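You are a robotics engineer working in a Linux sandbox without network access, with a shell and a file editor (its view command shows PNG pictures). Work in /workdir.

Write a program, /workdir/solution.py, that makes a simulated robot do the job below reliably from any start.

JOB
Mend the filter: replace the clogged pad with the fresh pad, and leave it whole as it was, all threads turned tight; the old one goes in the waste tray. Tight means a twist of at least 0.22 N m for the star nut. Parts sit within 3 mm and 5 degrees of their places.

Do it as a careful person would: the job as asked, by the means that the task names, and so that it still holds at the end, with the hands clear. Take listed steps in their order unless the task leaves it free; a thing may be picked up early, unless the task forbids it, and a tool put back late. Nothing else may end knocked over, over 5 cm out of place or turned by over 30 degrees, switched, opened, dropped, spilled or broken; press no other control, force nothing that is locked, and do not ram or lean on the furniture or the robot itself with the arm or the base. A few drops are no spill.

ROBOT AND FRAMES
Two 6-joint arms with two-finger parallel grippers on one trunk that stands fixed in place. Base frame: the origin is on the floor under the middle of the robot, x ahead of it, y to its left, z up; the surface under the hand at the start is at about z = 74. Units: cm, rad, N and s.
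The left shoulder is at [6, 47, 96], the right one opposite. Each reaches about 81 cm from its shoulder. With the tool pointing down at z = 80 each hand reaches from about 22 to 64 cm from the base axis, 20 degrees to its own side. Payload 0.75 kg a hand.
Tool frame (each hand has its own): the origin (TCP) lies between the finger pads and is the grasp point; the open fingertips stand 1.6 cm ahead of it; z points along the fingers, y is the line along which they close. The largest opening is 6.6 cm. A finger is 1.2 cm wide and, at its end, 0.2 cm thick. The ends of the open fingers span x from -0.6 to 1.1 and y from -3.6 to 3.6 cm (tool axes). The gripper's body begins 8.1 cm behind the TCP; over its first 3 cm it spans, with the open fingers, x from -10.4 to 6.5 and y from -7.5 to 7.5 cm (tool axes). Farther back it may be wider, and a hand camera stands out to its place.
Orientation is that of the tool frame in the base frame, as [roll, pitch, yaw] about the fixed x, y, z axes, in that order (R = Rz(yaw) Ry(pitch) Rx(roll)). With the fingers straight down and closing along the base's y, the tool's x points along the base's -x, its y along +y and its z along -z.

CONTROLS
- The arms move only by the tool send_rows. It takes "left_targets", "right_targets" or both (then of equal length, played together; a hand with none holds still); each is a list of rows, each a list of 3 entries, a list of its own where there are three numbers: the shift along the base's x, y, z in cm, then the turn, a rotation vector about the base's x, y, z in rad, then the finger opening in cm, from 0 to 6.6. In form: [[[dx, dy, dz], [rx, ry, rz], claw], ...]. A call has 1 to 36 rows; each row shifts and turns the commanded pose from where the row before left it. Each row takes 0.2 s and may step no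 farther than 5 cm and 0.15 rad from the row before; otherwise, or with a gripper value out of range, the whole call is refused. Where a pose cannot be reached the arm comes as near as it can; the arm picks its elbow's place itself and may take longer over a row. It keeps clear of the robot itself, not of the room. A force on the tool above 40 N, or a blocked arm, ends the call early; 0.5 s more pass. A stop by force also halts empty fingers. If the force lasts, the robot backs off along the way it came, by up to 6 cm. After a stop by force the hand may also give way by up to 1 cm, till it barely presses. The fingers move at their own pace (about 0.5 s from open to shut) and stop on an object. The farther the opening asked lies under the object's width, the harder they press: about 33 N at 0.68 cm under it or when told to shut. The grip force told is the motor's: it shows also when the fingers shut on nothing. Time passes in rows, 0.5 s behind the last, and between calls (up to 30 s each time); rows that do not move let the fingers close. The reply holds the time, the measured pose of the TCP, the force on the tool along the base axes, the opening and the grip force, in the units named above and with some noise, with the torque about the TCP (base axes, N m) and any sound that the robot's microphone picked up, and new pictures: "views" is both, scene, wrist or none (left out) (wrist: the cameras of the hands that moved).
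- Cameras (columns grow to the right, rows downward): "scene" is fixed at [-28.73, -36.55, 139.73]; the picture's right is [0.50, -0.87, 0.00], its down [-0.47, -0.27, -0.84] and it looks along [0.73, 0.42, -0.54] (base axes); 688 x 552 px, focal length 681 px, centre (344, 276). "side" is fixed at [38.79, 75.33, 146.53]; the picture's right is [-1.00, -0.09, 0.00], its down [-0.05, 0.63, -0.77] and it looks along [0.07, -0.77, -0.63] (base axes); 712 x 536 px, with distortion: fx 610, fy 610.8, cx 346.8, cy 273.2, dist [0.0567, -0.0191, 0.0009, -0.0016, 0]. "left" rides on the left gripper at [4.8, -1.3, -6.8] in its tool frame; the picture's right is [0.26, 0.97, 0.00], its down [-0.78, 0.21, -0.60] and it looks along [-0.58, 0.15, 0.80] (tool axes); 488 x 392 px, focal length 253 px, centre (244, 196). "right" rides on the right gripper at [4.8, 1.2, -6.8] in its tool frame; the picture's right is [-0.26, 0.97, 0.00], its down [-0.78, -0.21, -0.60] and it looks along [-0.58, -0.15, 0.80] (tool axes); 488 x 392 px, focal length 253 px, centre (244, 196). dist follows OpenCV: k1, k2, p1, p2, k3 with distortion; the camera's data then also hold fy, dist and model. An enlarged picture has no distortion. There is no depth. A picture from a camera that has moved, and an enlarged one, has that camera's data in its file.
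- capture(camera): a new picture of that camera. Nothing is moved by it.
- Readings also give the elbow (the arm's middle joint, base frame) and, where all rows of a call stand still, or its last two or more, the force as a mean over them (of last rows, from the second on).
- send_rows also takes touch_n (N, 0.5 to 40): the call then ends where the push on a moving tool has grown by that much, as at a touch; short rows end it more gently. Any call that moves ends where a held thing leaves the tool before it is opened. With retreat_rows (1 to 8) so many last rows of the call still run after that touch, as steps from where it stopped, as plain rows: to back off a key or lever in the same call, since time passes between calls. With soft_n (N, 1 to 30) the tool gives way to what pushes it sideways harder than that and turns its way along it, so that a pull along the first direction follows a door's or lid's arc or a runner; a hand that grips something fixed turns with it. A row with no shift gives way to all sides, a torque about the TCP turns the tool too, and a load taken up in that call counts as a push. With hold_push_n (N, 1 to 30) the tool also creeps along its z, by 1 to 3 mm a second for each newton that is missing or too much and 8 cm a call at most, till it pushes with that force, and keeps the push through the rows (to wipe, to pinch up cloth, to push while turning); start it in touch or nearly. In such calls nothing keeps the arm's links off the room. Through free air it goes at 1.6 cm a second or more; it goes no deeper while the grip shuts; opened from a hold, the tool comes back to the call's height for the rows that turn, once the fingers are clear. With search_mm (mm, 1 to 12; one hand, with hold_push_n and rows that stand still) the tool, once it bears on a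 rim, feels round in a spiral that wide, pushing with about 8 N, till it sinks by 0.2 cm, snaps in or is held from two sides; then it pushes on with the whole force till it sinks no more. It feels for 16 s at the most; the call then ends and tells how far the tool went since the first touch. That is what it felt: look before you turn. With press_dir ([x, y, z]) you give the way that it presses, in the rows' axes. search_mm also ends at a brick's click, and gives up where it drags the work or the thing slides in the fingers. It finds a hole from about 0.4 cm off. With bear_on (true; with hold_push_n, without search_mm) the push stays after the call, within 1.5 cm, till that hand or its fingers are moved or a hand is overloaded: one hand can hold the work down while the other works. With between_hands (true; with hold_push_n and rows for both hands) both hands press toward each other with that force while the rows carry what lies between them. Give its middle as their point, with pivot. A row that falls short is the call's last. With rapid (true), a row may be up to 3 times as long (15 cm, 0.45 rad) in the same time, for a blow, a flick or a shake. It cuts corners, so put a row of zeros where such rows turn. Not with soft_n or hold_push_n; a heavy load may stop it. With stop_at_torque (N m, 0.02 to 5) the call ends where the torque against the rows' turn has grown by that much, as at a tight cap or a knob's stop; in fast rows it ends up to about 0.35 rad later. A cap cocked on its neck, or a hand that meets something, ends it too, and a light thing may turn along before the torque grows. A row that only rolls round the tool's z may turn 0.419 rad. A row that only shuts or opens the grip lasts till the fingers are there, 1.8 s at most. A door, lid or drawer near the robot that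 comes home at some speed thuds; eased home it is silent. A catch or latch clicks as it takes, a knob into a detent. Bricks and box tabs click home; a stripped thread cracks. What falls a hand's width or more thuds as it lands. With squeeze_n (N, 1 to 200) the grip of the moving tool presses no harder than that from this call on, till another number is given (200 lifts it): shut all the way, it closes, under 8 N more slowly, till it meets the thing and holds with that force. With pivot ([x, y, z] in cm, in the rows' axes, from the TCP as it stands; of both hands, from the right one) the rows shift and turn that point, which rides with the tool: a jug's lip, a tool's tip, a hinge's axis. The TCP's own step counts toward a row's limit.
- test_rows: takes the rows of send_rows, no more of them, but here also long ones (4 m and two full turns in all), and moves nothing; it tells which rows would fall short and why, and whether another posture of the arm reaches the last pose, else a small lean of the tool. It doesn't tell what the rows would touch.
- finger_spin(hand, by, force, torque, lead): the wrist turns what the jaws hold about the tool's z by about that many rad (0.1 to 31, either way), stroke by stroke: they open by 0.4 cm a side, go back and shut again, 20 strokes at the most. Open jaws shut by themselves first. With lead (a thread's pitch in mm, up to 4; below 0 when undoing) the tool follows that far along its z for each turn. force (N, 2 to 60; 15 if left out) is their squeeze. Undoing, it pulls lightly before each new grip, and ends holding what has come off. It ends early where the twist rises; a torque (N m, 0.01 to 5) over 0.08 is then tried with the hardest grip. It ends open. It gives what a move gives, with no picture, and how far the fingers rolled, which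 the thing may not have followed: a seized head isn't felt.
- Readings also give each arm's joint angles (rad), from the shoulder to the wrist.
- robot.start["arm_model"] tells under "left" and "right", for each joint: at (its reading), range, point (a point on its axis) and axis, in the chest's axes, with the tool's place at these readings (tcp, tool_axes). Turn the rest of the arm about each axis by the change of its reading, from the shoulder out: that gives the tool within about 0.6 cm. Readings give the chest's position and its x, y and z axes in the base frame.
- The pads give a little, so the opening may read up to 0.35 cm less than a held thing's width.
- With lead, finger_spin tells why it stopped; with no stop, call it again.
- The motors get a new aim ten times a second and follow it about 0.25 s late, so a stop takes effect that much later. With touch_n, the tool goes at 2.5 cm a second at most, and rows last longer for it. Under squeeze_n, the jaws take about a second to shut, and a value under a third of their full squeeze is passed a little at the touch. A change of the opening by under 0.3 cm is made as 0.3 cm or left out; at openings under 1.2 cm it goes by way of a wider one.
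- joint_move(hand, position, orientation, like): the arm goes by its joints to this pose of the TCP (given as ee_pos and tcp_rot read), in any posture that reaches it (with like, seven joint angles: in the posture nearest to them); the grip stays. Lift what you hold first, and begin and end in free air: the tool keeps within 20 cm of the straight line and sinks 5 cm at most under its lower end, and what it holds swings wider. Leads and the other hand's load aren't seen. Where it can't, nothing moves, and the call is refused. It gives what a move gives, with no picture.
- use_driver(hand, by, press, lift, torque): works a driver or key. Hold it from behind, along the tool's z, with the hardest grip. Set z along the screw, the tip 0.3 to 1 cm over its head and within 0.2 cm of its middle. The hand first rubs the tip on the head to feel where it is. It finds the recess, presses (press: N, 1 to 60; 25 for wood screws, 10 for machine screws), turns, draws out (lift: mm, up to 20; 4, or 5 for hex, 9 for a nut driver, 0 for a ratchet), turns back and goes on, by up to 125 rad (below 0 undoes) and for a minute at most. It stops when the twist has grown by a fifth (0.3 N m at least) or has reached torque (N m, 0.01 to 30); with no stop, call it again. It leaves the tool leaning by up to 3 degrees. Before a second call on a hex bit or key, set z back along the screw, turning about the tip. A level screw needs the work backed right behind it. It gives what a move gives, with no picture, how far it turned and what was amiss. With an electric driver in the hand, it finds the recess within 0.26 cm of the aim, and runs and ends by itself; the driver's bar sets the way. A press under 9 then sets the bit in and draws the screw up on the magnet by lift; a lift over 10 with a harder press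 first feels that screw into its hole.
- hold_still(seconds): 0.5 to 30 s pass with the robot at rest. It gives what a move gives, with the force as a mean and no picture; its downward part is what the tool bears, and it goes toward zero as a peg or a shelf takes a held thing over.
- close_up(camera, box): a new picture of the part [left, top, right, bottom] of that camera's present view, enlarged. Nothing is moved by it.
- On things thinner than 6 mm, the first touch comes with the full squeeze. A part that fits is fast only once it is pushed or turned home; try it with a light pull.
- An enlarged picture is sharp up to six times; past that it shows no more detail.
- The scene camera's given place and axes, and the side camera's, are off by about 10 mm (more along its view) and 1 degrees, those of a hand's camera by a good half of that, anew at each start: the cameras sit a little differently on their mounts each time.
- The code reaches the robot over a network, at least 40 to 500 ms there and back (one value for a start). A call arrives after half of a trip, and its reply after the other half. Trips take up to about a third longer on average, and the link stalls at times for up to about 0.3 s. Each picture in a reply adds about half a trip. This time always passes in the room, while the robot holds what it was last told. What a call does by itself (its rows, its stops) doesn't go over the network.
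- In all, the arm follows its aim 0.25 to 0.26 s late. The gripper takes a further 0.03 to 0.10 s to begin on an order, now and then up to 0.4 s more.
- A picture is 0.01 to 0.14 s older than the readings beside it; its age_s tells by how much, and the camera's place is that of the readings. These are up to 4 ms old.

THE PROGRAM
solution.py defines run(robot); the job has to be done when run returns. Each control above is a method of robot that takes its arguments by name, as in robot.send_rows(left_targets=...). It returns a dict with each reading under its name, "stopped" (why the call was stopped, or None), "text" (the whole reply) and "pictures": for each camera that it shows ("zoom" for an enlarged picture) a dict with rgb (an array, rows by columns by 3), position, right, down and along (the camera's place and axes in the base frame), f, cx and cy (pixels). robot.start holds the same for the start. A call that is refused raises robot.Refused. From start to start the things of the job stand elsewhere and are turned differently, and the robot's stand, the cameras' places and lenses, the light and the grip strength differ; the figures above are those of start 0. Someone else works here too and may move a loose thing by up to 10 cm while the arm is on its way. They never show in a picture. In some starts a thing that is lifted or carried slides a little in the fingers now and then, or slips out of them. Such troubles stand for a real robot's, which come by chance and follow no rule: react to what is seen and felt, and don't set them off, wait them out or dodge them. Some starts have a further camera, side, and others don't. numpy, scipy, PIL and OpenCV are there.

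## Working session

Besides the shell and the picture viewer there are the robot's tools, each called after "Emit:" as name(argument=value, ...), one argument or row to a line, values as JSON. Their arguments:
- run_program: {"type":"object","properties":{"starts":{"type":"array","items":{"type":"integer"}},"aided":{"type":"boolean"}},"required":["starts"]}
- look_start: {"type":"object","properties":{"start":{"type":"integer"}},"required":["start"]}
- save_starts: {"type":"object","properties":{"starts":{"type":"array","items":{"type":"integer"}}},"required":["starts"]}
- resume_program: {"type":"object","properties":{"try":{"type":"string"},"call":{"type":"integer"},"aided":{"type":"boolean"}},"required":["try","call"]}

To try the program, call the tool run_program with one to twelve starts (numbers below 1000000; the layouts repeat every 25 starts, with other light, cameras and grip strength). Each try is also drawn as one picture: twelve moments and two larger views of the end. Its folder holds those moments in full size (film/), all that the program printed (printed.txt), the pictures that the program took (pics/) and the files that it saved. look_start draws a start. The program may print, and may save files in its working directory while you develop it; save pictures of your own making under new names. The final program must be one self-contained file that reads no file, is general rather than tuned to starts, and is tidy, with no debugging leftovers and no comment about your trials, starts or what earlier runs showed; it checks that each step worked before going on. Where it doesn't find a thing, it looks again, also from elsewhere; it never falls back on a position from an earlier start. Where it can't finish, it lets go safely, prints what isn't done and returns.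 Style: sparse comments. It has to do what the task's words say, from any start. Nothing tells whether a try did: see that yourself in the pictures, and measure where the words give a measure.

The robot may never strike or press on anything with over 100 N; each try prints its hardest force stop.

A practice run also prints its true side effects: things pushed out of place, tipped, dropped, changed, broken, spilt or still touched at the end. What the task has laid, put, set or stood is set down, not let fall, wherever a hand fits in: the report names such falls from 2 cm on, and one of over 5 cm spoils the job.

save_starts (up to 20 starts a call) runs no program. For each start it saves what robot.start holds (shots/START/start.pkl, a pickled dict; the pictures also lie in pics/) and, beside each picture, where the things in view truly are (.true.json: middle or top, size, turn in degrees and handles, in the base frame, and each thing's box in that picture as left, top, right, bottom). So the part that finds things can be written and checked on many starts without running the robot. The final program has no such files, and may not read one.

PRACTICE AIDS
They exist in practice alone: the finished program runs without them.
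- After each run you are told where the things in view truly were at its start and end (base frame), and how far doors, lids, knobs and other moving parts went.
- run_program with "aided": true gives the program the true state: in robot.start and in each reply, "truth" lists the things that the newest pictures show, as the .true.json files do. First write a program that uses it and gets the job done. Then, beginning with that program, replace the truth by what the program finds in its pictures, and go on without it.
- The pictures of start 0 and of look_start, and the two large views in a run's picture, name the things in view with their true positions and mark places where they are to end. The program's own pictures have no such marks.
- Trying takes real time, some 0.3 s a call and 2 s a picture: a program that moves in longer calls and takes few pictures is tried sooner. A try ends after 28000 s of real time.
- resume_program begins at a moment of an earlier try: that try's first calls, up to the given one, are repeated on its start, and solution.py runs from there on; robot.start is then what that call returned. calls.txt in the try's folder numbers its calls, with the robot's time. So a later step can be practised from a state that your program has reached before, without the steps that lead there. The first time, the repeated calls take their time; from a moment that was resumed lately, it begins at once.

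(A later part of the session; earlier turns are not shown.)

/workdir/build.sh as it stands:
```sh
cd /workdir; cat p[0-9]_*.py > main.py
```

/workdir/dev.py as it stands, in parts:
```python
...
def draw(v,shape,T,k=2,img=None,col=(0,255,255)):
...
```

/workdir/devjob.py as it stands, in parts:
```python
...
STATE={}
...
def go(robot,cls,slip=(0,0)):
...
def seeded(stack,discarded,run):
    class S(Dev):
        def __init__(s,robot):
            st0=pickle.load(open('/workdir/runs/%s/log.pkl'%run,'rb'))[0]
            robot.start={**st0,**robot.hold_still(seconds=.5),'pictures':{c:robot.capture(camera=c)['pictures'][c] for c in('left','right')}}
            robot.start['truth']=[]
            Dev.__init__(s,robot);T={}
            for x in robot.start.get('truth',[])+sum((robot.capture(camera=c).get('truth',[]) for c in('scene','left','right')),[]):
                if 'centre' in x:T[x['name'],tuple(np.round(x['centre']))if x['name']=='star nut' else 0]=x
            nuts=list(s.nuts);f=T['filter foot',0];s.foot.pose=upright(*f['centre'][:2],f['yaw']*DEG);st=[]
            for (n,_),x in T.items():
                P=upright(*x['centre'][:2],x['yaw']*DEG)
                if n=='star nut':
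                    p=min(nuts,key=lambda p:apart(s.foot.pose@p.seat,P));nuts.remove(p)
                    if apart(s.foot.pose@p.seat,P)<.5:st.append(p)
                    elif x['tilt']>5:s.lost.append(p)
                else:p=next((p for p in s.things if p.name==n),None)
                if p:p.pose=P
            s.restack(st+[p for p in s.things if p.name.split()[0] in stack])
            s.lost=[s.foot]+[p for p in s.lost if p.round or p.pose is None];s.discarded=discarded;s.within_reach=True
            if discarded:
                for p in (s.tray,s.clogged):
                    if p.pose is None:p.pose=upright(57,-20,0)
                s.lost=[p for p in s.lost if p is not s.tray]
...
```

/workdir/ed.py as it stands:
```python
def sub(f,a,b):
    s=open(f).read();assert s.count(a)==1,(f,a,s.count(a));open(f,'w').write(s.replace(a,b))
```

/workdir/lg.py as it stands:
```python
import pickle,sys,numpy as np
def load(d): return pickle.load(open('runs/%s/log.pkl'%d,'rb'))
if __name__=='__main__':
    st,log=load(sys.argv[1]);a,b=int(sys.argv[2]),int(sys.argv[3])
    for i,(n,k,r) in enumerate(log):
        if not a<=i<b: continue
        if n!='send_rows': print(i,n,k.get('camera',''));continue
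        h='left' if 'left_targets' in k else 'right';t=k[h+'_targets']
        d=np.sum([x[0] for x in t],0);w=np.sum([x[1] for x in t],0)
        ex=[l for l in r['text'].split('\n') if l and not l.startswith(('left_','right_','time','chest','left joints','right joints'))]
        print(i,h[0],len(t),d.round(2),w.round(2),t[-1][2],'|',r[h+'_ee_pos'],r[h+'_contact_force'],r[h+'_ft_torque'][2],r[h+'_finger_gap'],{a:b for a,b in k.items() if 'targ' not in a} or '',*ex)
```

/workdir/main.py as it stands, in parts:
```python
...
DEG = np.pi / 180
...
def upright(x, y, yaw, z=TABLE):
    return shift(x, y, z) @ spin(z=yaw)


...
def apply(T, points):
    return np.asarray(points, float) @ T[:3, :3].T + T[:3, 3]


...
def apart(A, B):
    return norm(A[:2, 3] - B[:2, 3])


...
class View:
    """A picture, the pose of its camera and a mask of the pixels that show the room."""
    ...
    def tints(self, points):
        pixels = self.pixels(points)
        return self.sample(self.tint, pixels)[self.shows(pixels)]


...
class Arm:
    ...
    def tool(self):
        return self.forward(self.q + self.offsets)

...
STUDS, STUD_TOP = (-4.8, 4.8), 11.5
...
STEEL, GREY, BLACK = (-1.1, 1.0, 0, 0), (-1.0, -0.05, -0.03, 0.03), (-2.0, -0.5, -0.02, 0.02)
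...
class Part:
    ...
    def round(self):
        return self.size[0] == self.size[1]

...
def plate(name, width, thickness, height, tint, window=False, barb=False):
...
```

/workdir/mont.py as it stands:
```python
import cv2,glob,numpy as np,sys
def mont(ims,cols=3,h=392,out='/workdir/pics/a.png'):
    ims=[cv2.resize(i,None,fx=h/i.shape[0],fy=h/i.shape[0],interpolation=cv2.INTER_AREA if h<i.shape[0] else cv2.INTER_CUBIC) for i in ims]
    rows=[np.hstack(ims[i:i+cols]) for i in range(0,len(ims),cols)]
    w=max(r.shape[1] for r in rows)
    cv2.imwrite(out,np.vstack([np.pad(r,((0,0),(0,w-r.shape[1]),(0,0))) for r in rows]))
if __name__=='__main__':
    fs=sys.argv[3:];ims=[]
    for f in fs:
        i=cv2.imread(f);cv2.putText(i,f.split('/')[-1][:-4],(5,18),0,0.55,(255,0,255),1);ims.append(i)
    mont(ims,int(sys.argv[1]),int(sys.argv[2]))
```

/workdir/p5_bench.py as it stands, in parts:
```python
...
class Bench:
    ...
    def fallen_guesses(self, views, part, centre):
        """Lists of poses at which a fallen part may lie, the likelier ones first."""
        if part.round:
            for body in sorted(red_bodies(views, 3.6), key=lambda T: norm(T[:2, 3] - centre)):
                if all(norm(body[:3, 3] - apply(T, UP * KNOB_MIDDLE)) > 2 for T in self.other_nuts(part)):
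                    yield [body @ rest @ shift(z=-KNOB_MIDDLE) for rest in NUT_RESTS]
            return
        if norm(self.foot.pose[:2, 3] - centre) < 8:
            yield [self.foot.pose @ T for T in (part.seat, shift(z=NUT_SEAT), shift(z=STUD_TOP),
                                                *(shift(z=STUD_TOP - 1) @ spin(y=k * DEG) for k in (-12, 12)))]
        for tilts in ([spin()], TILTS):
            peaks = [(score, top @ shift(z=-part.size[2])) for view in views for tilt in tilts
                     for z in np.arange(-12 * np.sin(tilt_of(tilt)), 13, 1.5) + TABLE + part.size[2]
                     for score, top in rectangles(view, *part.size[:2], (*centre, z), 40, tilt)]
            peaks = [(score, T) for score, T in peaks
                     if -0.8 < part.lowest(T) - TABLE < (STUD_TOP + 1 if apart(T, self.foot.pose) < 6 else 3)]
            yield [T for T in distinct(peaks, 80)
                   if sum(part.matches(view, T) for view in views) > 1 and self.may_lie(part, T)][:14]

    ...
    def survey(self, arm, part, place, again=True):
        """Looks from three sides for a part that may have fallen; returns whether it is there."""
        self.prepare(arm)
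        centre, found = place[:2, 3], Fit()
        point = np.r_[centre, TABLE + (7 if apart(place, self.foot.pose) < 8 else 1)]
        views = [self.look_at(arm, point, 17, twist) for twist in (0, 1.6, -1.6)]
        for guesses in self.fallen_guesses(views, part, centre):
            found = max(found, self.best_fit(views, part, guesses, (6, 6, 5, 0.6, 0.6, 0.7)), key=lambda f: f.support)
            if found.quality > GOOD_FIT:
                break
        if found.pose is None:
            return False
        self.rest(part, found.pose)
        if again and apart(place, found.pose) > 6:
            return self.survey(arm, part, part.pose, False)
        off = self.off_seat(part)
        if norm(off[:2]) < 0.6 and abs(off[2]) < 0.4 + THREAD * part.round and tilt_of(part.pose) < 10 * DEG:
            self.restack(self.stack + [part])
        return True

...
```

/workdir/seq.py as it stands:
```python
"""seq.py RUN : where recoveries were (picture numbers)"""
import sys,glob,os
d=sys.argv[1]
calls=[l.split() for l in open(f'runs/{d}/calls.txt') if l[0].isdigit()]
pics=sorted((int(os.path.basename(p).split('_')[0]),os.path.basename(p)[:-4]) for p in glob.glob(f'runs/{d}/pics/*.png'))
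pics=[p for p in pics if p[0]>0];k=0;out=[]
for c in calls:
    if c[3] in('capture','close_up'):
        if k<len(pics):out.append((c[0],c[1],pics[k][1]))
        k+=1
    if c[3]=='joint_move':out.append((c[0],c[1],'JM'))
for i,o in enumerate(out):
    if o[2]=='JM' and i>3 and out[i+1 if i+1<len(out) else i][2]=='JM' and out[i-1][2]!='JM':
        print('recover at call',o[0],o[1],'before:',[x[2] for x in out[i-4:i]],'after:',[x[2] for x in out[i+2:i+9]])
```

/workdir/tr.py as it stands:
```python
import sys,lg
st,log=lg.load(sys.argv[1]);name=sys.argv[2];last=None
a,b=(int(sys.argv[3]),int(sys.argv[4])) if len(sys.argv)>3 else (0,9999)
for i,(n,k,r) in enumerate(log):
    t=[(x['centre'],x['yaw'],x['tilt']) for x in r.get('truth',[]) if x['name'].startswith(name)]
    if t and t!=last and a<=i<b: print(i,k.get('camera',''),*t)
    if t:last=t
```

Emit:
run_program(
  starts=[134,160,163,164,167,150,153,155,158,165,170,173],
)

```text
start 134: the program ran to its end; ended at 1273 s after 809 calls; force stops 0; side effects: none; picture: runs/037_start134/film.png
truly, at the start (base frame, cm): filter foot middle [36.6, 5.8, 79.7], turned -148.0 degrees; fresh pad middle [23.3, -21.5, 74.4], turned -113.0 degrees; collector plate middle [36.6, 5.8, 79.1], turned -148.0 degrees; feed plate middle [36.6, 5.8, 80.5], turned -148.0 degrees; coarse pad middle [36.6, 5.8, 81.6], turned -148.0 degrees; head plate middle [36.6, 5.8, 83.9], turned -148.0 degrees; star nut middle [40.6, 8.3, 84.6], turned -148.0 degrees; star nut middle [32.5, 3.3, 84.6], turned -148.0 degrees; clogged pad middle [36.6, 5.8, 77.9], turned -148.0 degrees; scrap top [52.0, -20.0, 74.4], turned -90.0 degrees; waste tray middle [52.0, -20.0, 75.4], turned -90.0 degrees
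truly, at the end (base frame, cm): filter foot middle [36.3, 6.2, 79.7], turned -147.0 degrees; fresh pad middle [36.4, 6.1, 77.9], turned -147.0 degrees; collector plate middle [36.4, 6.2, 79.1], turned -148.0 degrees; feed plate middle [36.4, 6.2, 80.5], turned -147.0 degrees; coarse pad middle [36.5, 6.2, 81.6], turned -147.0 degrees; head plate middle [36.4, 6.2, 83.9], turned -147.0 degrees; star nut middle [40.4, 8.8, 84.6], turned -98.0 degrees; star nut middle [32.3, 3.7, 84.6], turned -140.0 degrees; clogged pad middle [51.9, -19.9, 74.8], turned 90.0 degrees; scrap top [52.0, -20.0, 74.4], turned -90.0 degrees; waste tray middle [52.0, -20.0, 75.4], turned -90.0 degrees
Trying again: the feed plate slipped out of the fingers.
Trying again: the head plate is not where it should be.
The filter has the fresh pad and tight nuts; the clogged pad lies in the waste tray.

start 160: the program ran to its end; ended at 1462 s after 824 calls; force stops 0; side effects: none; picture: runs/037_start160/film.png
truly, at the start (base frame, cm): filter foot middle [45.2, 2.1, 79.7], turned -107.0 degrees; fresh pad middle [39.1, -22.6, 74.4], turned 155.0 degrees; collector plate middle [45.2, 2.1, 79.1], turned -107.0 degrees; feed plate middle [45.2, 2.1, 80.5], turned -107.0 degrees; coarse pad middle [45.2, 2.1, 81.6], turned -107.0 degrees; head plate middle [45.2, 2.1, 83.9], turned -107.0 degrees; star nut middle [46.6, 6.7, 84.6], turned -107.0 degrees; star nut middle [43.8, -2.5, 84.6], turned -107.0 degrees; clogged pad middle [45.2, 2.1, 77.9], turned -107.0 degrees; scrap top [57.0, -25.0, 74.4], turned -90.0 degrees; waste tray middle [57.0, -25.0, 75.4], turned -90.0 degrees
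truly, at the end (base frame, cm): filter foot middle [41.7, 4.2, 79.7], turned -122.0 degrees; fresh pad middle [41.7, 4.3, 77.9], turned 58.0 degrees; collector plate middle [41.8, 4.3, 79.1], turned -122.0 degrees; feed plate middle [41.7, 4.3, 80.5], turned -122.0 degrees; coarse pad middle [41.7, 4.3, 81.6], turned -122.0 degrees; head plate middle [41.8, 4.3, 83.9], turned -122.0 degrees; star nut middle [44.3, 8.3, 84.6], turned 0.0 degrees; star nut middle [39.2, 0.2, 84.6], turned 87.0 degrees; clogged pad middle [56.7, -25.4, 74.8], turned 90.0 degrees; scrap top [56.6, -25.0, 74.4], turned -91.0 degrees; waste tray middle [56.6, -25.0, 75.4], turned -91.0 degrees
Trying again: the collector plate slipped out of the fingers.
The filter has the fresh pad and tight nuts; the clogged pad lies in the waste tray.

start 163: the program ran to its end; ended at 922 s after 331 calls; force stops 0; side effects: none; picture: runs/037_start163/film.png
truly, at the start (base frame, cm): filter foot middle [46.3, 3.4, 79.7], turned -111.0 degrees; fresh pad middle [28.4, -8.5, 74.4], turned 124.0 degrees; collector plate middle [46.3, 3.4, 79.1], turned -111.0 degrees; feed plate middle [46.3, 3.4, 80.5], turned -111.0 degrees; coarse pad middle [46.3, 3.4, 81.6], turned -111.0 degrees; head plate middle [46.3, 3.4, 83.9], turned -111.0 degrees; star nut middle [48.0, 7.8, 84.6], turned -111.0 degrees; star nut middle [44.6, -1.1, 84.6], turned -111.0 degrees; clogged pad middle [46.3, 3.4, 77.9], turned -111.0 degrees; scrap top [54.8, -17.2, 74.4], turned 10.0 degrees; waste tray middle [54.8, -17.2, 75.4], turned 10.0 degrees
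truly, at the end (base frame, cm): filter foot middle [43.6, 4.9, 79.7], turned -123.0 degrees; fresh pad middle [28.4, -8.5, 74.4], turned 124.0 degrees; collector plate middle [43.7, 4.9, 79.1], turned -123.0 degrees; feed plate middle [43.7, 4.9, 80.5], turned -123.0 degrees; coarse pad middle [47.6, 13.4, 82.2], turned -107.0 degrees; head plate middle [32.7, 28.3, 75.8], turned -1.0 degrees; star nut middle [44.5, 22.5, 75.1], turned 74.0 degrees; star nut middle [37.2, 18.5, 75.1], turned -38.0 degrees; clogged pad middle [43.7, 4.9, 77.9], turned -123.0 degrees; scrap top [54.8, -17.2, 74.4], turned 10.0 degrees; waste tray middle [54.8, -17.2, 75.4], turned 10.0 degrees
Trying again: the coarse pad slipped out of the fingers.
Giving up: the coarse pad is nowhere to be seen.
Not done: the clogged pad is not in the waste tray; the fresh pad is not on the filter; the coarse pad is not on the filter; the head plate is not on the filter; the star nut is not on the filter; the star nut is not on the filter; the star nuts are not both made tight.

start 164: the program ran to its end; ended at 1257 s after 684 calls; force stops 0; side effects: none; picture: runs/037_start164/film.png
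truly, at the start (base frame, cm): filter foot middle [37.6, -0.8, 79.7], turned -97.0 degrees; fresh pad middle [54.5, -9.3, 74.4], turned -101.0 degrees; collector plate middle [37.6, -0.8, 79.1], turned -97.0 degrees; feed plate middle [37.6, -0.8, 80.5], turned -97.0 degrees; coarse pad middle [37.6, -0.8, 81.6], turned -97.0 degrees; head plate middle [37.6, -0.8, 83.9], turned -97.0 degrees; star nut middle [38.1, 4.0, 84.6], turned -97.0 degrees; star nut middle [37.0, -5.5, 84.6], turned -97.0 degrees; clogged pad middle [37.6, -0.8, 77.9], turned -97.0 degrees; scrap top [52.0, -30.0, 74.4], turned -90.0 degrees; waste tray middle [52.0, -30.0, 75.4], turned -90.0 degrees
truly, at the end (base frame, cm): filter foot middle [35.5, -3.3, 79.7], turned -87.0 degrees; fresh pad middle [35.4, -3.3, 77.9], turned -87.0 degrees; collector plate middle [35.4, -3.3, 79.1], turned -87.0 degrees; feed plate middle [35.6, -3.1, 80.5], turned -87.0 degrees; coarse pad middle [35.5, -3.2, 81.6], turned -86.0 degrees; head plate middle [35.5, -3.2, 83.9], turned -86.0 degrees; star nut middle [35.2, 1.5, 84.6], turned 164.0 degrees; star nut middle [35.7, -8.1, 84.6], turned 36.0 degrees; clogged pad middle [51.8, -30.1, 74.8], turned -90.0 degrees; scrap top [51.8, -30.0, 74.4], turned -90.0 degrees; waste tray middle [51.8, -30.0, 75.4], turned -90.0 degrees
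The filter has the fresh pad and tight nuts; the clogged pad lies in the waste tray.

start 167: the program ran to its end; ended at 1537 s after 819 calls; force stops 0; side effects: none; picture: runs/037_start167/film.png
truly, at the start (base frame, cm): filter foot middle [46.4, 5.7, 79.7], turned -107.0 degrees; fresh pad middle [27.1, -20.0, 74.4], turned 137.0 degrees; collector plate middle [46.4, 5.7, 79.1], turned -107.0 degrees; feed plate middle [46.4, 5.7, 80.5], turned -107.0 degrees; coarse pad middle [46.4, 5.7, 81.6], turned -107.0 degrees; head plate middle [46.4, 5.7, 83.9], turned -107.0 degrees; star nut middle [47.8, 10.3, 84.6], turned -107.0 degrees; star nut middle [45.0, 1.1, 84.6], turned -107.0 degrees; clogged pad middle [46.4, 5.7, 77.9], turned -107.0 degrees; scrap top [52.0, -30.0, 74.4], turned -90.0 degrees; waste tray middle [52.0, -30.0, 75.4], turned -90.0 degrees
truly, at the end (base frame, cm): filter foot middle [44.9, 7.4, 79.7], turned -105.0 degrees; fresh pad middle [44.8, 7.5, 77.9], turned 75.0 degrees; collector plate middle [44.9, 7.5, 79.1], turned -105.0 degrees; feed plate middle [44.8, 7.5, 80.5], turned -105.0 degrees; coarse pad middle [44.9, 7.5, 81.6], turned -105.0 degrees; head plate middle [44.8, 7.5, 83.9], turned -106.0 degrees; star nut middle [46.2, 12.0, 84.6], turned -31.0 degrees; star nut middle [43.6, 2.8, 84.6], turned -103.0 degrees; clogged pad middle [52.2, -30.1, 74.8], turned -90.0 degrees; scrap top [52.3, -29.9, 74.4], turned -90.0 degrees; waste tray middle [52.3, -29.9, 75.4], turned -90.0 degrees
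The filter has the fresh pad and tight nuts; the clogged pad lies in the waste tray.

start 150: the program ran to its end; ended at 1146 s after 837 calls; force stops 0; side effects: none; picture: runs/037_start150/film.png
truly, at the start (base frame, cm): filter foot middle [39.9, 10.0, 79.7], turned -62.0 degrees; fresh pad middle [39.6, -30.1, 74.4], turned -148.0 degrees; collector plate middle [39.9, 10.0, 79.1], turned -62.0 degrees; feed plate middle [39.9, 10.0, 80.5], turned -62.0 degrees; coarse pad middle [39.9, 10.0, 81.6], turned -62.0 degrees; head plate middle [39.9, 10.0, 83.9], turned -62.0 degrees; star nut middle [37.7, 14.3, 84.6], turned -62.0 degrees; star nut middle [42.2, 5.8, 84.6], turned -62.0 degrees; clogged pad middle [39.9, 10.0, 77.9], turned -62.0 degrees; scrap top [57.0, -25.0, 74.4], turned -90.0 degrees; waste tray middle [57.0, -25.0, 75.4], turned -90.0 degrees
truly, at the end (base frame, cm): filter foot middle [39.8, 10.0, 79.7], turned -63.0 degrees; fresh pad middle [39.8, 9.9, 77.9], turned -63.0 degrees; collector plate middle [39.8, 9.9, 79.1], turned -63.0 degrees; feed plate middle [39.8, 9.9, 80.5], turned -63.0 degrees; coarse pad middle [39.9, 9.9, 81.6], turned -63.0 degrees; head plate middle [39.8, 9.9, 83.9], turned -63.0 degrees; star nut middle [37.7, 14.3, 84.6], turned -61.0 degrees; star nut middle [42.0, 5.7, 84.6], turned 94.0 degrees; clogged pad middle [56.9, -25.3, 74.8], turned -90.0 degrees; scrap top [57.0, -25.0, 74.4], turned -90.0 degrees; waste tray middle [57.0, -25.0, 75.4], turned -90.0 degrees
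Trying again: the feed plate slipped out of the fingers.
The filter has the fresh pad and tight nuts; the clogged pad lies in the waste tray.

start 153: the program ran to its end; ended at 1081 s after 709 calls; force stops 0; side effects: none; picture: runs/037_start153/film.png
truly, at the start (base frame, cm): filter foot middle [46.5, 17.5, 79.7], turned -54.0 degrees; fresh pad middle [37.9, -13.5, 74.4], turned -57.0 degrees; collector plate middle [46.5, 17.5, 79.1], turned -54.0 degrees; feed plate middle [46.5, 17.5, 80.5], turned -54.0 degrees; coarse pad middle [46.5, 17.5, 81.6], turned -54.0 degrees; head plate middle [46.5, 17.5, 83.9], turned -54.0 degrees; star nut middle [43.7, 21.3, 84.6], turned -54.0 degrees; star nut middle [49.4, 13.6, 84.6], turned -54.0 degrees; clogged pad middle [46.5, 17.5, 77.9], turned -54.0 degrees; scrap top [57.0, -15.0, 74.4], turned -90.0 degrees; waste tray middle [57.0, -15.0, 75.4], turned -90.0 degrees
truly, at the end (base frame, cm): filter foot middle [46.4, 17.5, 79.7], turned -54.0 degrees; fresh pad middle [46.4, 17.6, 77.9], turned -53.0 degrees; collector plate middle [46.5, 17.6, 79.1], turned -53.0 degrees; feed plate middle [46.5, 17.4, 80.5], turned -53.0 degrees; coarse pad middle [46.4, 17.4, 81.6], turned -54.0 degrees; head plate middle [46.4, 17.4, 83.9], turned -54.0 degrees; star nut middle [43.6, 21.4, 84.6], turned 72.0 degrees; star nut middle [49.3, 13.6, 84.6], turned 71.0 degrees; clogged pad middle [56.8, -14.9, 74.8], turned -90.0 degrees; scrap top [57.0, -15.0, 74.4], turned -90.0 degrees
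The filter has the fresh pad and tight nuts; the clogged pad lies in the waste tray.

start 155: the program ran to its end; ended at 1106 s after 788 calls; force stops 0; side effects: none; picture: runs/037_start155/film.png
truly, at the start (base frame, cm): filter foot middle [40.8, 18.2, 79.7], turned -66.0 degrees; fresh pad middle [34.2, -15.3, 74.4], turned 161.0 degrees; collector plate middle [40.8, 18.2, 79.1], turned -66.0 degrees; feed plate middle [40.8, 18.2, 80.5], turned -66.0 degrees; coarse pad middle [40.8, 18.2, 81.6], turned -66.0 degrees; head plate middle [40.8, 18.2, 83.9], turned -66.0 degrees; star nut middle [38.8, 22.6, 84.6], turned -66.0 degrees; star nut middle [42.8, 13.8, 84.6], turned -66.0 degrees; clogged pad middle [40.8, 18.2, 77.9], turned -66.0 degrees; scrap top [52.0, -15.0, 74.4], turned -90.0 degrees; waste tray middle [52.0, -15.0, 75.4], turned -90.0 degrees; filter leaflet middle [71.1, 20.8, 87.3], turned -96.0 degrees
truly, at the end (base frame, cm): filter foot middle [40.5, 18.2, 79.7], turned -66.0 degrees; fresh pad middle [40.4, 18.2, 77.9], turned -67.0 degrees; collector plate middle [40.4, 18.2, 79.1], turned -67.0 degrees; feed plate middle [40.4, 18.2, 80.5], turned -66.0 degrees; coarse pad middle [40.4, 18.1, 81.6], turned -66.0 degrees; head plate middle [40.4, 18.2, 83.9], turned -66.0 degrees; star nut middle [38.6, 22.6, 84.6], turned -19.0 degrees; star nut middle [42.4, 13.8, 84.6], turned -25.0 degrees; clogged pad middle [51.8, -14.9, 74.8], turned -90.0 degrees; scrap top [52.0, -15.0, 74.4], turned -90.0 degrees; waste tray middle [52.0, -15.0, 75.4], turned -90.0 degrees
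The filter has the fresh pad and tight nuts; the clogged pad lies in the waste tray.

start 158: the program ran to its end; ended at 1666 s after 976 calls; force stops 0; side effects: none; picture: runs/037_start158/film.png
truly, at the start (base frame, cm): filter foot middle [52.5, 13.9, 79.7], turned -141.0 degrees; fresh pad middle [38.6, -11.0, 74.4], turned 81.0 degrees; collector plate middle [52.5, 13.9, 79.1], turned -141.0 degrees; feed plate middle [52.5, 13.9, 80.5], turned -141.0 degrees; coarse pad middle [52.5, 13.9, 81.6], turned -141.0 degrees; head plate middle [52.5, 13.9, 83.9], turned -141.0 degrees; star nut middle [56.2, 16.9, 84.6], turned -141.0 degrees; star nut middle [48.8, 10.8, 84.6], turned -141.0 degrees; clogged pad middle [52.5, 13.9, 77.9], turned -141.0 degrees; scrap top [58.0, -13.9, 74.4], turned -116.0 degrees; waste tray middle [58.0, -13.9, 75.4], turned -116.0 degrees
truly, at the end (base frame, cm): filter foot middle [51.6, 15.0, 79.7], turned -138.0 degrees; fresh pad middle [51.5, 15.0, 77.9], turned -138.0 degrees; collector plate middle [51.6, 14.9, 79.1], turned -138.0 degrees; feed plate middle [51.6, 14.9, 80.5], turned -138.0 degrees; coarse pad middle [51.5, 14.9, 81.6], turned -137.0 degrees; head plate middle [51.4, 15.0, 83.9], turned -137.0 degrees; star nut middle [55.1, 18.2, 84.6], turned 47.0 degrees; star nut middle [48.0, 11.8, 84.6], turned 32.0 degrees; clogged pad middle [58.3, -13.8, 74.8], turned -116.0 degrees; scrap top [58.0, -13.9, 74.4], turned -116.0 degrees
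Trying again: the clogged pad is not where it should be.
Trying again: the collector plate slipped out of the fingers.
Trying again: the collector plate slipped out of the fingers.
Trying again: the star nut is not where it should be.
The filter has the fresh pad and tight nuts; the clogged pad lies in the waste tray.

start 165: the program ran to its end; ended at 1355 s after 816 calls; force stops 0; side effects: none; picture: runs/037_start165/film.png
truly, at the start (base frame, cm): filter foot middle [47.9, 12.2, 79.7], turned -125.0 degrees; fresh pad middle [50.4, -7.6, 74.4], turned 167.0 degrees; collector plate middle [47.9, 12.2, 79.1], turned -125.0 degrees; feed plate middle [47.9, 12.2, 80.5], turned -125.0 degrees; coarse pad middle [47.9, 12.2, 81.6], turned -125.0 degrees; head plate middle [47.9, 12.2, 83.9], turned -125.0 degrees; star nut middle [50.7, 16.2, 84.6], turned -125.0 degrees; star nut middle [45.1, 8.3, 84.6], turned -125.0 degrees; clogged pad middle [47.9, 12.2, 77.9], turned -125.0 degrees; scrap top [41.3, -25.4, 74.4], turned 172.0 degrees; waste tray middle [41.3, -25.4, 75.4], turned 172.0 degrees
truly, at the end (base frame, cm): filter foot middle [47.7, 12.4, 79.7], turned -126.0 degrees; fresh pad middle [47.8, 12.5, 77.9], turned -126.0 degrees; collector plate middle [47.7, 12.5, 79.1], turned -125.0 degrees; feed plate middle [47.7, 12.5, 80.5], turned -125.0 degrees; coarse pad middle [47.7, 12.4, 81.6], turned -125.0 degrees; head plate middle [47.7, 12.5, 83.9], turned -125.0 degrees; star nut middle [50.5, 16.3, 84.6], turned 103.0 degrees; star nut middle [44.9, 8.5, 84.6], turned 157.0 degrees; clogged pad middle [41.2, -25.5, 74.8], turned 172.0 degrees; waste tray middle [41.3, -25.4, 75.4], turned 172.0 degrees
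Trying again: the head plate slipped out of the fingers.
Trying again: the clogged pad slipped out of the fingers.
The filter has the fresh pad and tight nuts; the clogged pad lies in the waste tray.

start 170: the program ran to its end; ended at 1337 s after 849 calls; force stops 0; side effects: none; picture: runs/037_start170/film.png
truly, at the start (base frame, cm): filter foot middle [41.5, 10.4, 79.7], turned -23.0 degrees; fresh pad middle [33.9, -13.1, 74.4], turned 167.0 degrees; collector plate middle [41.5, 10.4, 79.1], turned -23.0 degrees; feed plate middle [41.5, 10.4, 80.5], turned -23.0 degrees; coarse pad middle [41.5, 10.4, 81.6], turned -23.0 degrees; head plate middle [41.5, 10.4, 83.9], turned -23.0 degrees; star nut middle [37.1, 12.3, 84.6], turned -23.0 degrees; star nut middle [45.9, 8.5, 84.6], turned -23.0 degrees; clogged pad middle [41.5, 10.4, 77.9], turned -23.0 degrees; scrap top [55.5, -17.2, 74.4], turned 144.0 degrees; waste tray middle [55.5, -17.2, 75.4], turned 144.0 degrees
truly, at the end (base frame, cm): filter foot middle [41.5, 10.4, 79.7], turned -23.0 degrees; fresh pad middle [41.4, 10.5, 77.9], turned -23.0 degrees; collector plate middle [41.4, 10.5, 79.1], turned -24.0 degrees; feed plate middle [41.4, 10.6, 80.5], turned -24.0 degrees; coarse pad middle [41.5, 10.6, 81.6], turned -23.0 degrees; head plate middle [41.5, 10.4, 83.9], turned -23.0 degrees; star nut middle [37.1, 12.3, 84.6], turned 35.0 degrees; star nut middle [45.9, 8.5, 84.6], turned -107.0 degrees; clogged pad middle [55.4, -17.1, 74.8], turned 144.0 degrees; waste tray middle [55.5, -17.2, 75.4], turned 144.0 degrees
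The filter has the fresh pad and tight nuts; the clogged pad lies in the waste tray.

start 173: the program ran to its end; ended at 1116 s after 780 calls; force stops 0; side effects: none; picture: runs/037_start173/film.png
truly, at the start (base frame, cm): filter foot middle [45.9, 26.0, 79.7], turned -24.0 degrees; fresh pad middle [41.6, 4.0, 74.4], turned -99.0 degrees; collector plate middle [45.9, 26.0, 79.1], turned -24.0 degrees; feed plate middle [45.9, 26.0, 80.5], turned -24.0 degrees; coarse pad middle [45.9, 26.0, 81.6], turned -24.0 degrees; head plate middle [45.9, 26.0, 83.9], turned -24.0 degrees; star nut middle [41.5, 28.0, 84.6], turned -24.0 degrees; star nut middle [50.3, 24.1, 84.6], turned -24.0 degrees; clogged pad middle [45.9, 26.0, 77.9], turned -24.0 degrees; scrap top [36.5, -12.7, 74.4], turned -179.0 degrees; waste tray middle [36.5, -12.7, 75.4], turned -179.0 degrees
truly, at the end (base frame, cm): filter foot middle [45.9, 26.1, 79.7], turned -24.0 degrees; fresh pad middle [45.8, 26.0, 77.9], turned -24.0 degrees; collector plate middle [45.8, 26.0, 79.1], turned -24.0 degrees; feed plate middle [45.8, 26.0, 80.5], turned -24.0 degrees; coarse pad middle [45.8, 26.1, 81.6], turned -24.0 degrees; head plate middle [45.8, 26.0, 83.9], turned -23.0 degrees; star nut middle [41.5, 28.0, 84.6], turned 40.0 degrees; star nut middle [50.3, 24.1, 84.6], turned 166.0 degrees; clogged pad middle [36.7, -12.5, 74.8], turned -179.0 degrees; scrap top [36.5, -12.7, 74.4], turned -179.0 degrees; waste tray middle [36.5, -12.7, 75.4], turned -179.0 degrees
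The filter has the fresh pad and tight nuts; the clogged pad lies in the waste tray.
```

```bash
cd /workdir; python seq.py 037_start163; P=runs/037_start163/pics; ls $P/*.png | sed 's#.*/##; s#.png##' | awk -F_ '$1>235' | tr '\n' ' ' | cut -c1-700
```

```text
recover at call 248 535.2 before: ['269_left', '275_left', '277_left', '285_left'] after: ['294_left', '296_left', '299_left', '302_scene', '304_left', '306_left', '308_left']
recover at call 328 914.6 before: ['368_right', '371_left', '374_left', '376_left'] after: []
242_left 244_left 251_left 260_left 266_left 269_left 275_left 277_left 285_left 294_left 296_left 299_left 302_scene 304_left 306_left 308_left 311_left 313_left 315_left 318_left 320_left 322_left 324_left 326_left 328_left 332_right 335_left 337_left 339_left 341_left 345_right 347_right 350_left 352_left 354_left 356_left 360_right 362_right 364_right 366_right 368_right 371_left 374_left 376_left 
```

```bash
cd /workdir && P=runs/037_start163/pics; python mont.py 3 420 $P/277_left.png $P/285_left.png $P/294_left.png $P/296_left.png $P/299_left.png $P/302_scene.png
```

```text
(no output)
```

View /workdir/pics/a.png

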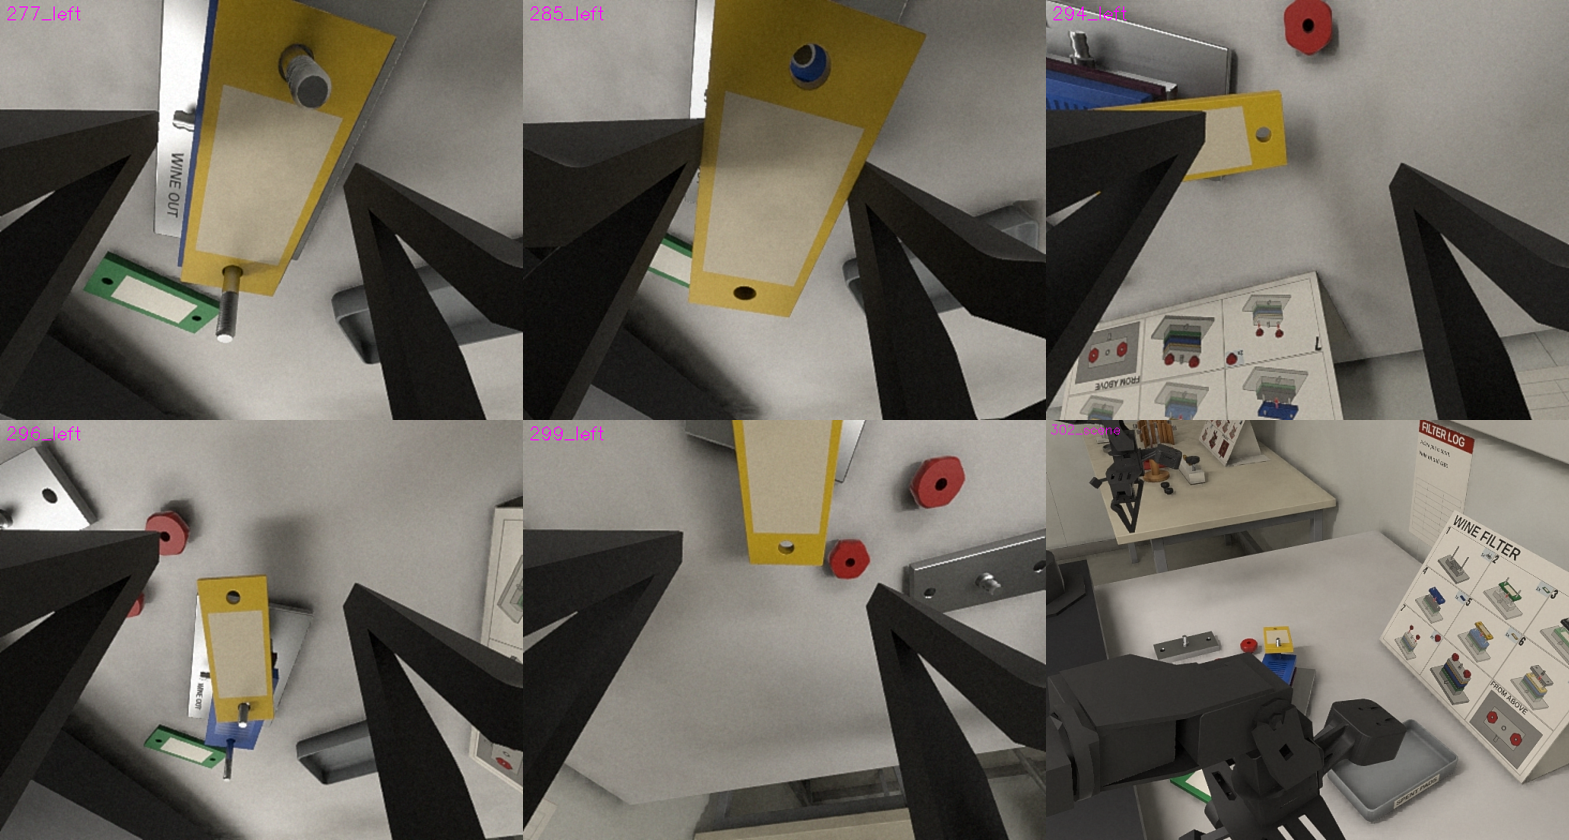

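```bash
cd /workdir && python - <<'E'
from ed import sub
sub('p5_bench.py',"(STUD_TOP + 1 if apart(T, self.foot.pose) < 6 else 3)]","(STUD_TOP + 1 if apart(T, self.foot.pose) < 11 else 3)]")
sub('p5_bench.py',"TABLE + (7 if apart(place, self.foot.pose) < 8 else 1)]","TABLE + np.clip(16 - apart(place, self.foot.pose), 1, 7)]")
sub('devjob.py',"st0=pickle.load(open('/workdir/runs/%s/log.pkl'%run,'rb'))[0]","st0=pickle.load(open('/workdir/shots/%d/start.pkl'%run,'rb')) if isinstance(run,int) else pickle.load(open('/workdir/runs/%s/log.pkl'%run,'rb'))[0]")
E
sh build.sh; sed -n 244,254p runs/037_start163/calls.txt
cat > solution.py <<'E'
import sys; sys.path.insert(0,'/workdir')
from devjob import *
STATE['steps']=5
class S(seeded(('clogged','collector','feed'),False,163)):
    def __init__(s,robot):
        super().__init__(robot)
        p=s.plates[2];p.pose=upright(*s.arms[0].tool[:2,3],-107*DEG);s.lost=[s.foot,p]+[x for x in s.lost if x not in (s.foot,p)]
def run(robot): go(robot,S)
E
```

```text
244 529.2 s send_rows
245 530.5 s send_rows
246 532.3 s send_rows
247 533.9 s send_rows
248 535.2 s joint_move
249 536.9 s send_rows
250 538.1 s joint_move
251 541.6 s send_rows
252 542.1 s capture
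253 546.5 s send_rows
254 547.0 s capture
```

Emit:
save_starts(
  starts=[163],
)

```text
shots/163: start.pkl, pics/000_scene.true.json, pics/000_right.true.json, pics/000_left.true.json, pics/000_side.true.json
```

Emit:
resume_program(
  try="037_start163",
  call=250,
  aided=true,
)

```text
start 163: the program ran to its end; ended at 766 s after 116 calls; force stops 1, the hardest at 52 N; side effects: none; picture: runs/039_start163/film.png
truly, at the start (base frame, cm): filter foot middle [46.3, 3.4, 79.7], turned -111.0 degrees; fresh pad middle [28.4, -8.5, 74.4], turned 124.0 degrees; collector plate middle [46.3, 3.4, 79.1], turned -111.0 degrees; feed plate middle [46.3, 3.4, 80.5], turned -111.0 degrees; coarse pad middle [46.3, 3.4, 81.6], turned -111.0 degrees; head plate middle [46.3, 3.4, 83.9], turned -111.0 degrees; star nut middle [48.0, 7.8, 84.6], turned -111.0 degrees; star nut middle [44.6, -1.1, 84.6], turned -111.0 degrees; clogged pad middle [46.3, 3.4, 77.9], turned -111.0 degrees; scrap top [54.8, -17.2, 74.4], turned 10.0 degrees; waste tray middle [54.8, -17.2, 75.4], turned 10.0 degrees
truly, at the end (base frame, cm): filter foot middle [43.6, 4.9, 79.7], turned -123.0 degrees; fresh pad middle [28.4, -8.5, 74.4], turned 124.0 degrees; collector plate middle [37.1, 46.7, 74.7], turned -92.0 degrees; feed plate middle [28.7, 16.4, 74.7], turned -92.0 degrees; coarse pad middle [50.8, 32.5, 74.4], turned -2.0 degrees; head plate middle [32.7, 28.3, 75.8], turned -1.0 degrees; star nut middle [44.5, 22.5, 75.1], turned 74.0 degrees; star nut middle [37.2, 18.5, 75.1], turned -38.0 degrees; clogged pad middle [43.6, 5.0, 77.9], turned -123.0 degrees; scrap top [54.8, -17.2, 74.4], turned 10.0 degrees; waste tray middle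 [54.8, -17.2, 75.4], turned 10.0 degrees
left arm was stopped. | The filter has the fresh pad and tight nuts;
```

```bash
cd /workdir && grep -v "^  fit#.* spot filter\|calibrate" runs/039_start163/trace.txt | cut -c1-170 | head -60; python tr.py 039_start163 coarse | head -30
```

```text
find c8 filter
   cal [ 0.   -0.15 -0.08  2.24  1.89  3.01] [ 0.    0.   -0.   -0.02  0.68  0.38] [0.69 0.88 0.7  0.62 0.85 1.31] 2
find c22 coarse pad
survey c22 left coarse pad [51.5 20.5 74. ]
  fit#15 c28 survey coarse pad q0.53 s47 v1.00 [ -2.2 -10.9   1.9] [ 1.01 -0.14 -0.05]  [47.  12.3 81.4] tilt 11
  fit#16 c28 survey coarse pad q0.71 s84 v1.00 [ -2.6 -15.5  -1.5] [-0.44  0.03 -1.11]  [47.  12.4 81.9] tilt 16
  fit#17 c28 survey coarse pad q0.59 s60 v1.00 [ -3.3 -13.6   6. ] [0.07 0.77 0.2 ]  [47.  12.4 81.7] tilt 14
  fit#18 c28 survey coarse pad q0.71 s84 v1.00 [ -2.5 -15.6  -1.5] [ 0.81  0.53 -1.11]  [47.  12.4 81.9] tilt 16
  fit#19 c28 survey coarse pad q0.71 s84 v1.00 [ -3.  -15.4  -5.5] [-0.37 -0.58  0.38]  [47.  12.4 81.9] tilt 16
survey c28 left coarse pad [47.  12.4 81.9] 
  fit#20 c34 survey coarse pad q0.73 s123 v1.00 [ -1.1 -16.9   2.2] [ 0.36 -0.25 -1.19]  [46.7 12.5 81.8] tilt 17
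  fit#21 c34 survey coarse pad q0.73 s123 v1.00 [ -2.2 -16.8  -5.7] [-0.2  -0.25  0.31]  [46.7 12.5 81.8] tilt 17
  fit#22 c34 survey coarse pad q0.73 s123 v1.00 [ -2.9 -16.6  -9.7] [-0.22  1.01  0.31]  [46.7 12.5 81.8] tilt 17
   survey#2 -> True [46.7 12.6 82.2] tilt 17  {'([47.6, 13.4, 82.2], 16)'}
   survey#2 -> True [46.7 12.6 82.2] tilt 17  {'([47.6, 13.4, 82.2], 16)'}
pick c34 left coarse pad [50. 32. 74.]
  fit#23 c36 spot coarse pad q0.69 s37 v1.00 [-0.1  0.3  0. ] [ 0.04 -0.05  0.02] 
  fit#24 c38 sight coarse pad q0.73 s51 v0.94 [-0.3  0.2  0.3] [-0.07  0.01  0.05] 
lift c41 left
  fit#25 c43 sight_load coarse pad q0.73 s48 v0.88 [-0.6  0.8  1. ] [-0.06 -0.03 -0.09] 
put c43 left [50. 32. 74.]
  fit#26 c45 sight_load coarse pad q0.69 s43 v0.88 [ 0.1  0.  -0. ] [ 0.01  0.01 -0.04] 
pick c49 left feed plate [28. 16. 74.]
  fit#28 c77 sight feed plate q0.84 s43 v0.91 [ 0.  -0.1 -0. ] [ 0.01 -0.06  0.1 ] 
lift c81 left
  fit#29 c83 sight_load feed plate q0.84 s38 v0.81 [-0.3 -0.1  0.2] [ 0.04 -0.02  0.04] 
put c83 left [28. 16. 74.]
  fit#30 c85 sight_load feed plate q0.85 s38 v0.81 [0.  0.1 0. ] [ 0.  0. -0.] 
pick c89 left collector plate [34. 38. 74.]
  fit#32 c94 sight collector plate q0.71 s32 v0.91 [0.  0.1 0.2] [ 0.04 -0.06  0.16] 
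lift c97 left
  fit#33 c99 sight_load collector plate q0.86 s39 v0.82 [ 0.1 -0.2 -0.3] [-0.08  0.02  0.03] TINT
  fit#34 c99 sight_load collector plate q0.86 s39 v0.82 [ 0.1 -0.2 -0.3] [-0.08  0.02  0.03] TINT
  fit#35 c99 sight_load collector plate q0.34 s3 v0.73 [ 2.4  2.8 -0.3] [ 0.25 -0.04 -0.14] 
  fit#36 c99 sight_load collector plate q0.34 s4 v0.92 [-0.3  5.8  0.1] [ 0.41 -0.04 -0.22] 
  fit#37 c99 sight_load collector plate q0.45 s11 v0.82 [ 0.  17.4 -3.9] [-0.77 -0.05 -0.34] TINT
  fit#38 c99 sight_load collector plate q0.78 s33 v0.80 [-0.2 25.2 -0.3] [-0.9   0.02  0.53] TINT
  fit#39 c99 sight_load collector plate q0.61 s16 v0.60 [-0.5 25.  -0.2] [0.14 0.03 0.23] TINT
  fit#40 c99 sight_load collector plate q0.55 s16 v0.71 [ 1.4 16.1  1.3] [ 0.78 -0.02  0.57] TINT
  fit#41 c99 sight_load collector plate q0.59 s23 v0.89 [-0.1  0.3 -0.1] [1.55 0.   0.01] TINT
  fit#42 c99 sight_load collector plate q0.55 s20 v0.92 [-1.1  8.2 -1.4] [ 0.59 -0.25 -0.13] 
  fit#43 c99 sight_load collector plate q0.86 s39 v0.82 [ 0.1 -0.2 -0.3] [-0.08  0.02  0.03] TINT
  fit#44 c99 sight_load collector plate q0.87 s40 v0.82 [ 0.1 -0.2 -0.3] [-0.08  0.02  1.03] TINT
  fit#45 c99 sight_load collector plate q0.73 s20 v0.54 [-0.2 -0.1 -0.3] [0.05 0.04 0.03] TINT
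  fit#46 c99 sight_load collector plate q0.72 s20 v0.54 [-0.2 -0.1 -0.3] [0.05 0.04 1.02] TINT
  fit#47 c99 sight_load collector plate q0.50 s16 v0.92 [ -0.2 -17.6  -0.6] [ 1.11 -0.17  1.07] 
  fit#48 c99 sight_load collector plate q0.43 s12 v1.00 [ -1.1 -17.5  -1.4] [1.08 0.09 0.16] 
  fit#49 c99 sight_load collector plate q0.65 s20 v0.68 [  1.6 -24.9   0.1] [-0.16  0.05  0.43] TINT
  fit#50 c99 sight_load collector plate q0.42 s9 v0.79 [ -1.  -19.5  -3.2] [ 1.14 -0.11  0.58] TINT
  fit#51 c99 sight_load collector plate q0.51 s12 v0.67 [ -0.3 -19.5  -1.4] [ 1.94 -0.03 -0.02] TINT
  fit#52 c99 sight_load collector plate q0.49 s9 v0.50 [ 0.3 11.3  0.3] [-0.48 -0.01 -0.23] 
put c99 left [34. 38. 74.]
  fit#53 c101 sight_load collector plate q0.56 s21 v0.91 [-0.3  0.2 -0.2] [-0.    0.02  0.  ] 
  fit#54 c101 sight_load collector plate q0.60 s21 v0.89 [-1.1  5.2 -1.1] [0.59 0.05 0.23] 
Trying again: the left arm was stopped.
recover c104
   !! c104 stopped in row 8 (left hand): the force on the tool passed its limit at 52 N (the readings are from after the stop); the commanded pose is now the measured one
       filter foot [43.6, 4.9, 79.7] -123.0 0
       fresh pad [28.4, -8.5, 74.4] 124.0 0
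       collector plate [30.8, 38.4, 74.8] 1.0 2
0  ([47.6, 13.4, 82.2], -107.0, 16)
39  ([47.5, 13.4, 82.1], -106.0, 16)
40  ([47.5, 13.4, 82.0], -106.0, 16)
41  ([47.4, 13.5, 83.7], -106.0, 16)
43  ([50.7, 32.6, 78.0], -2.0, 1)
45  ([50.8, 32.5, 74.5], -2.0, 0)
47  ([50.8, 32.5, 74.4], -2.0, 0)
```

```bash
cd /workdir && cat > t29.py <<'E'
import sys,pickle,lg
from main import *
from mont import mont
from dev import draw
d='039_start163';st,log=lg.load(d);F=pickle.load(open(f'runs/{d}/fits.pkl','rb'));ims=[]
part=plate('collector plate', 5.0, 1.4, 4.4, BLACK)
for i in(32,33,42,53):
    tag,c,cam,tool,clear,shape,guess,T,q=F[i-1];pic=list(log[c][2]['pictures'].values())[0]
    v=View(pic,cam);v.clear=np.unpackbits(clear)[:v.clear.size].reshape(v.clear.shape)
    points=np.array([(x,y,1) for x in(-.46,-.34,.34,.46) for y in(-.3,-.17,.17,.3)])*part.size
    t=v.tints(apply(T,points));print(i,tag,q,np.median(t,0).round(2),t[:,0].round(2))
    ims.append(draw(v,shape,T,1))
mont(ims,4,360)
E
python t29.py; python lg.py 039_start163 99 105 | cut -c1-260
```

```text
32 sight collector plate 0.7110355838495266 [-0.86 -0.01  0.02] [-1.32 -1.23 -1.21 -1.17 -1.24 -0.53 -0.87 -0.56 -0.61 -0.88 -0.86 -0.59 -0.64 -0.77 -0.78]
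33 sight_load collector plate 0.8643940232574332 [-0.45 -0.01  0.03] [-1.27 -1.23 -1.4  -1.28 -1.18 -1.16 -0.29 -0.31 -0.37 -0.47 -0.27 -0.3  -0.34 -0.44]
42 sight_load collector plate 0.5496440579775382 [-1.03 -0.02  0.03] [-1.26 -1.31 -1.14 -1.18 -1.16 -1.17 -1.01 -1.05 -0.29 -0.3  -1.88 -0.36 -0.28 -0.29 -0.33 -0.36]
53 sight_load collector plate 0.5591697805724816 [-1.11 -0.02  0.03] [-1.01 -1.08 -1.22 -1.24 -1.5  -1.7  -1.45 -1.4  -1.04 -1.06 -1.72 -1.13 -1.05 -1.   -1.04 -1.09]
99 l 30 [-14.68  32.75 -10.35] [-0.25 -0.1   2.08] 0.0 | [29.76, 37.87, 80.54] [1.8, -0.6, 1.6] 0.05 4.92 
100 capture left
101 l 3 [-0.75 -0.79  0.25] [-0.  -0.1  0. ] 0.0 | [29.0, 37.33, 80.48] [4.4, -1.7, -3.0] -0.02 4.92 
102 l 3 [-0.43  0.49 -0.81] [0.01 0.03 0.  ] 0.0 | [28.66, 37.44, 80.04] [2.0, -1.4, 1.5] 0.06 4.92 
103 l 8 [-0.24 -0.39 -4.84] [-0.02  0.02  0.  ] 0.0 | [28.47, 37.36, 75.96] [-3.0, 2.2, 5.3] -0.15 4.92  stops so far: 1, the hardest at 52 N stopped in row 8 (left hand): the force on the tool passed its limit at 52 N (the readings are from after the stop); t
104 capture scene
```

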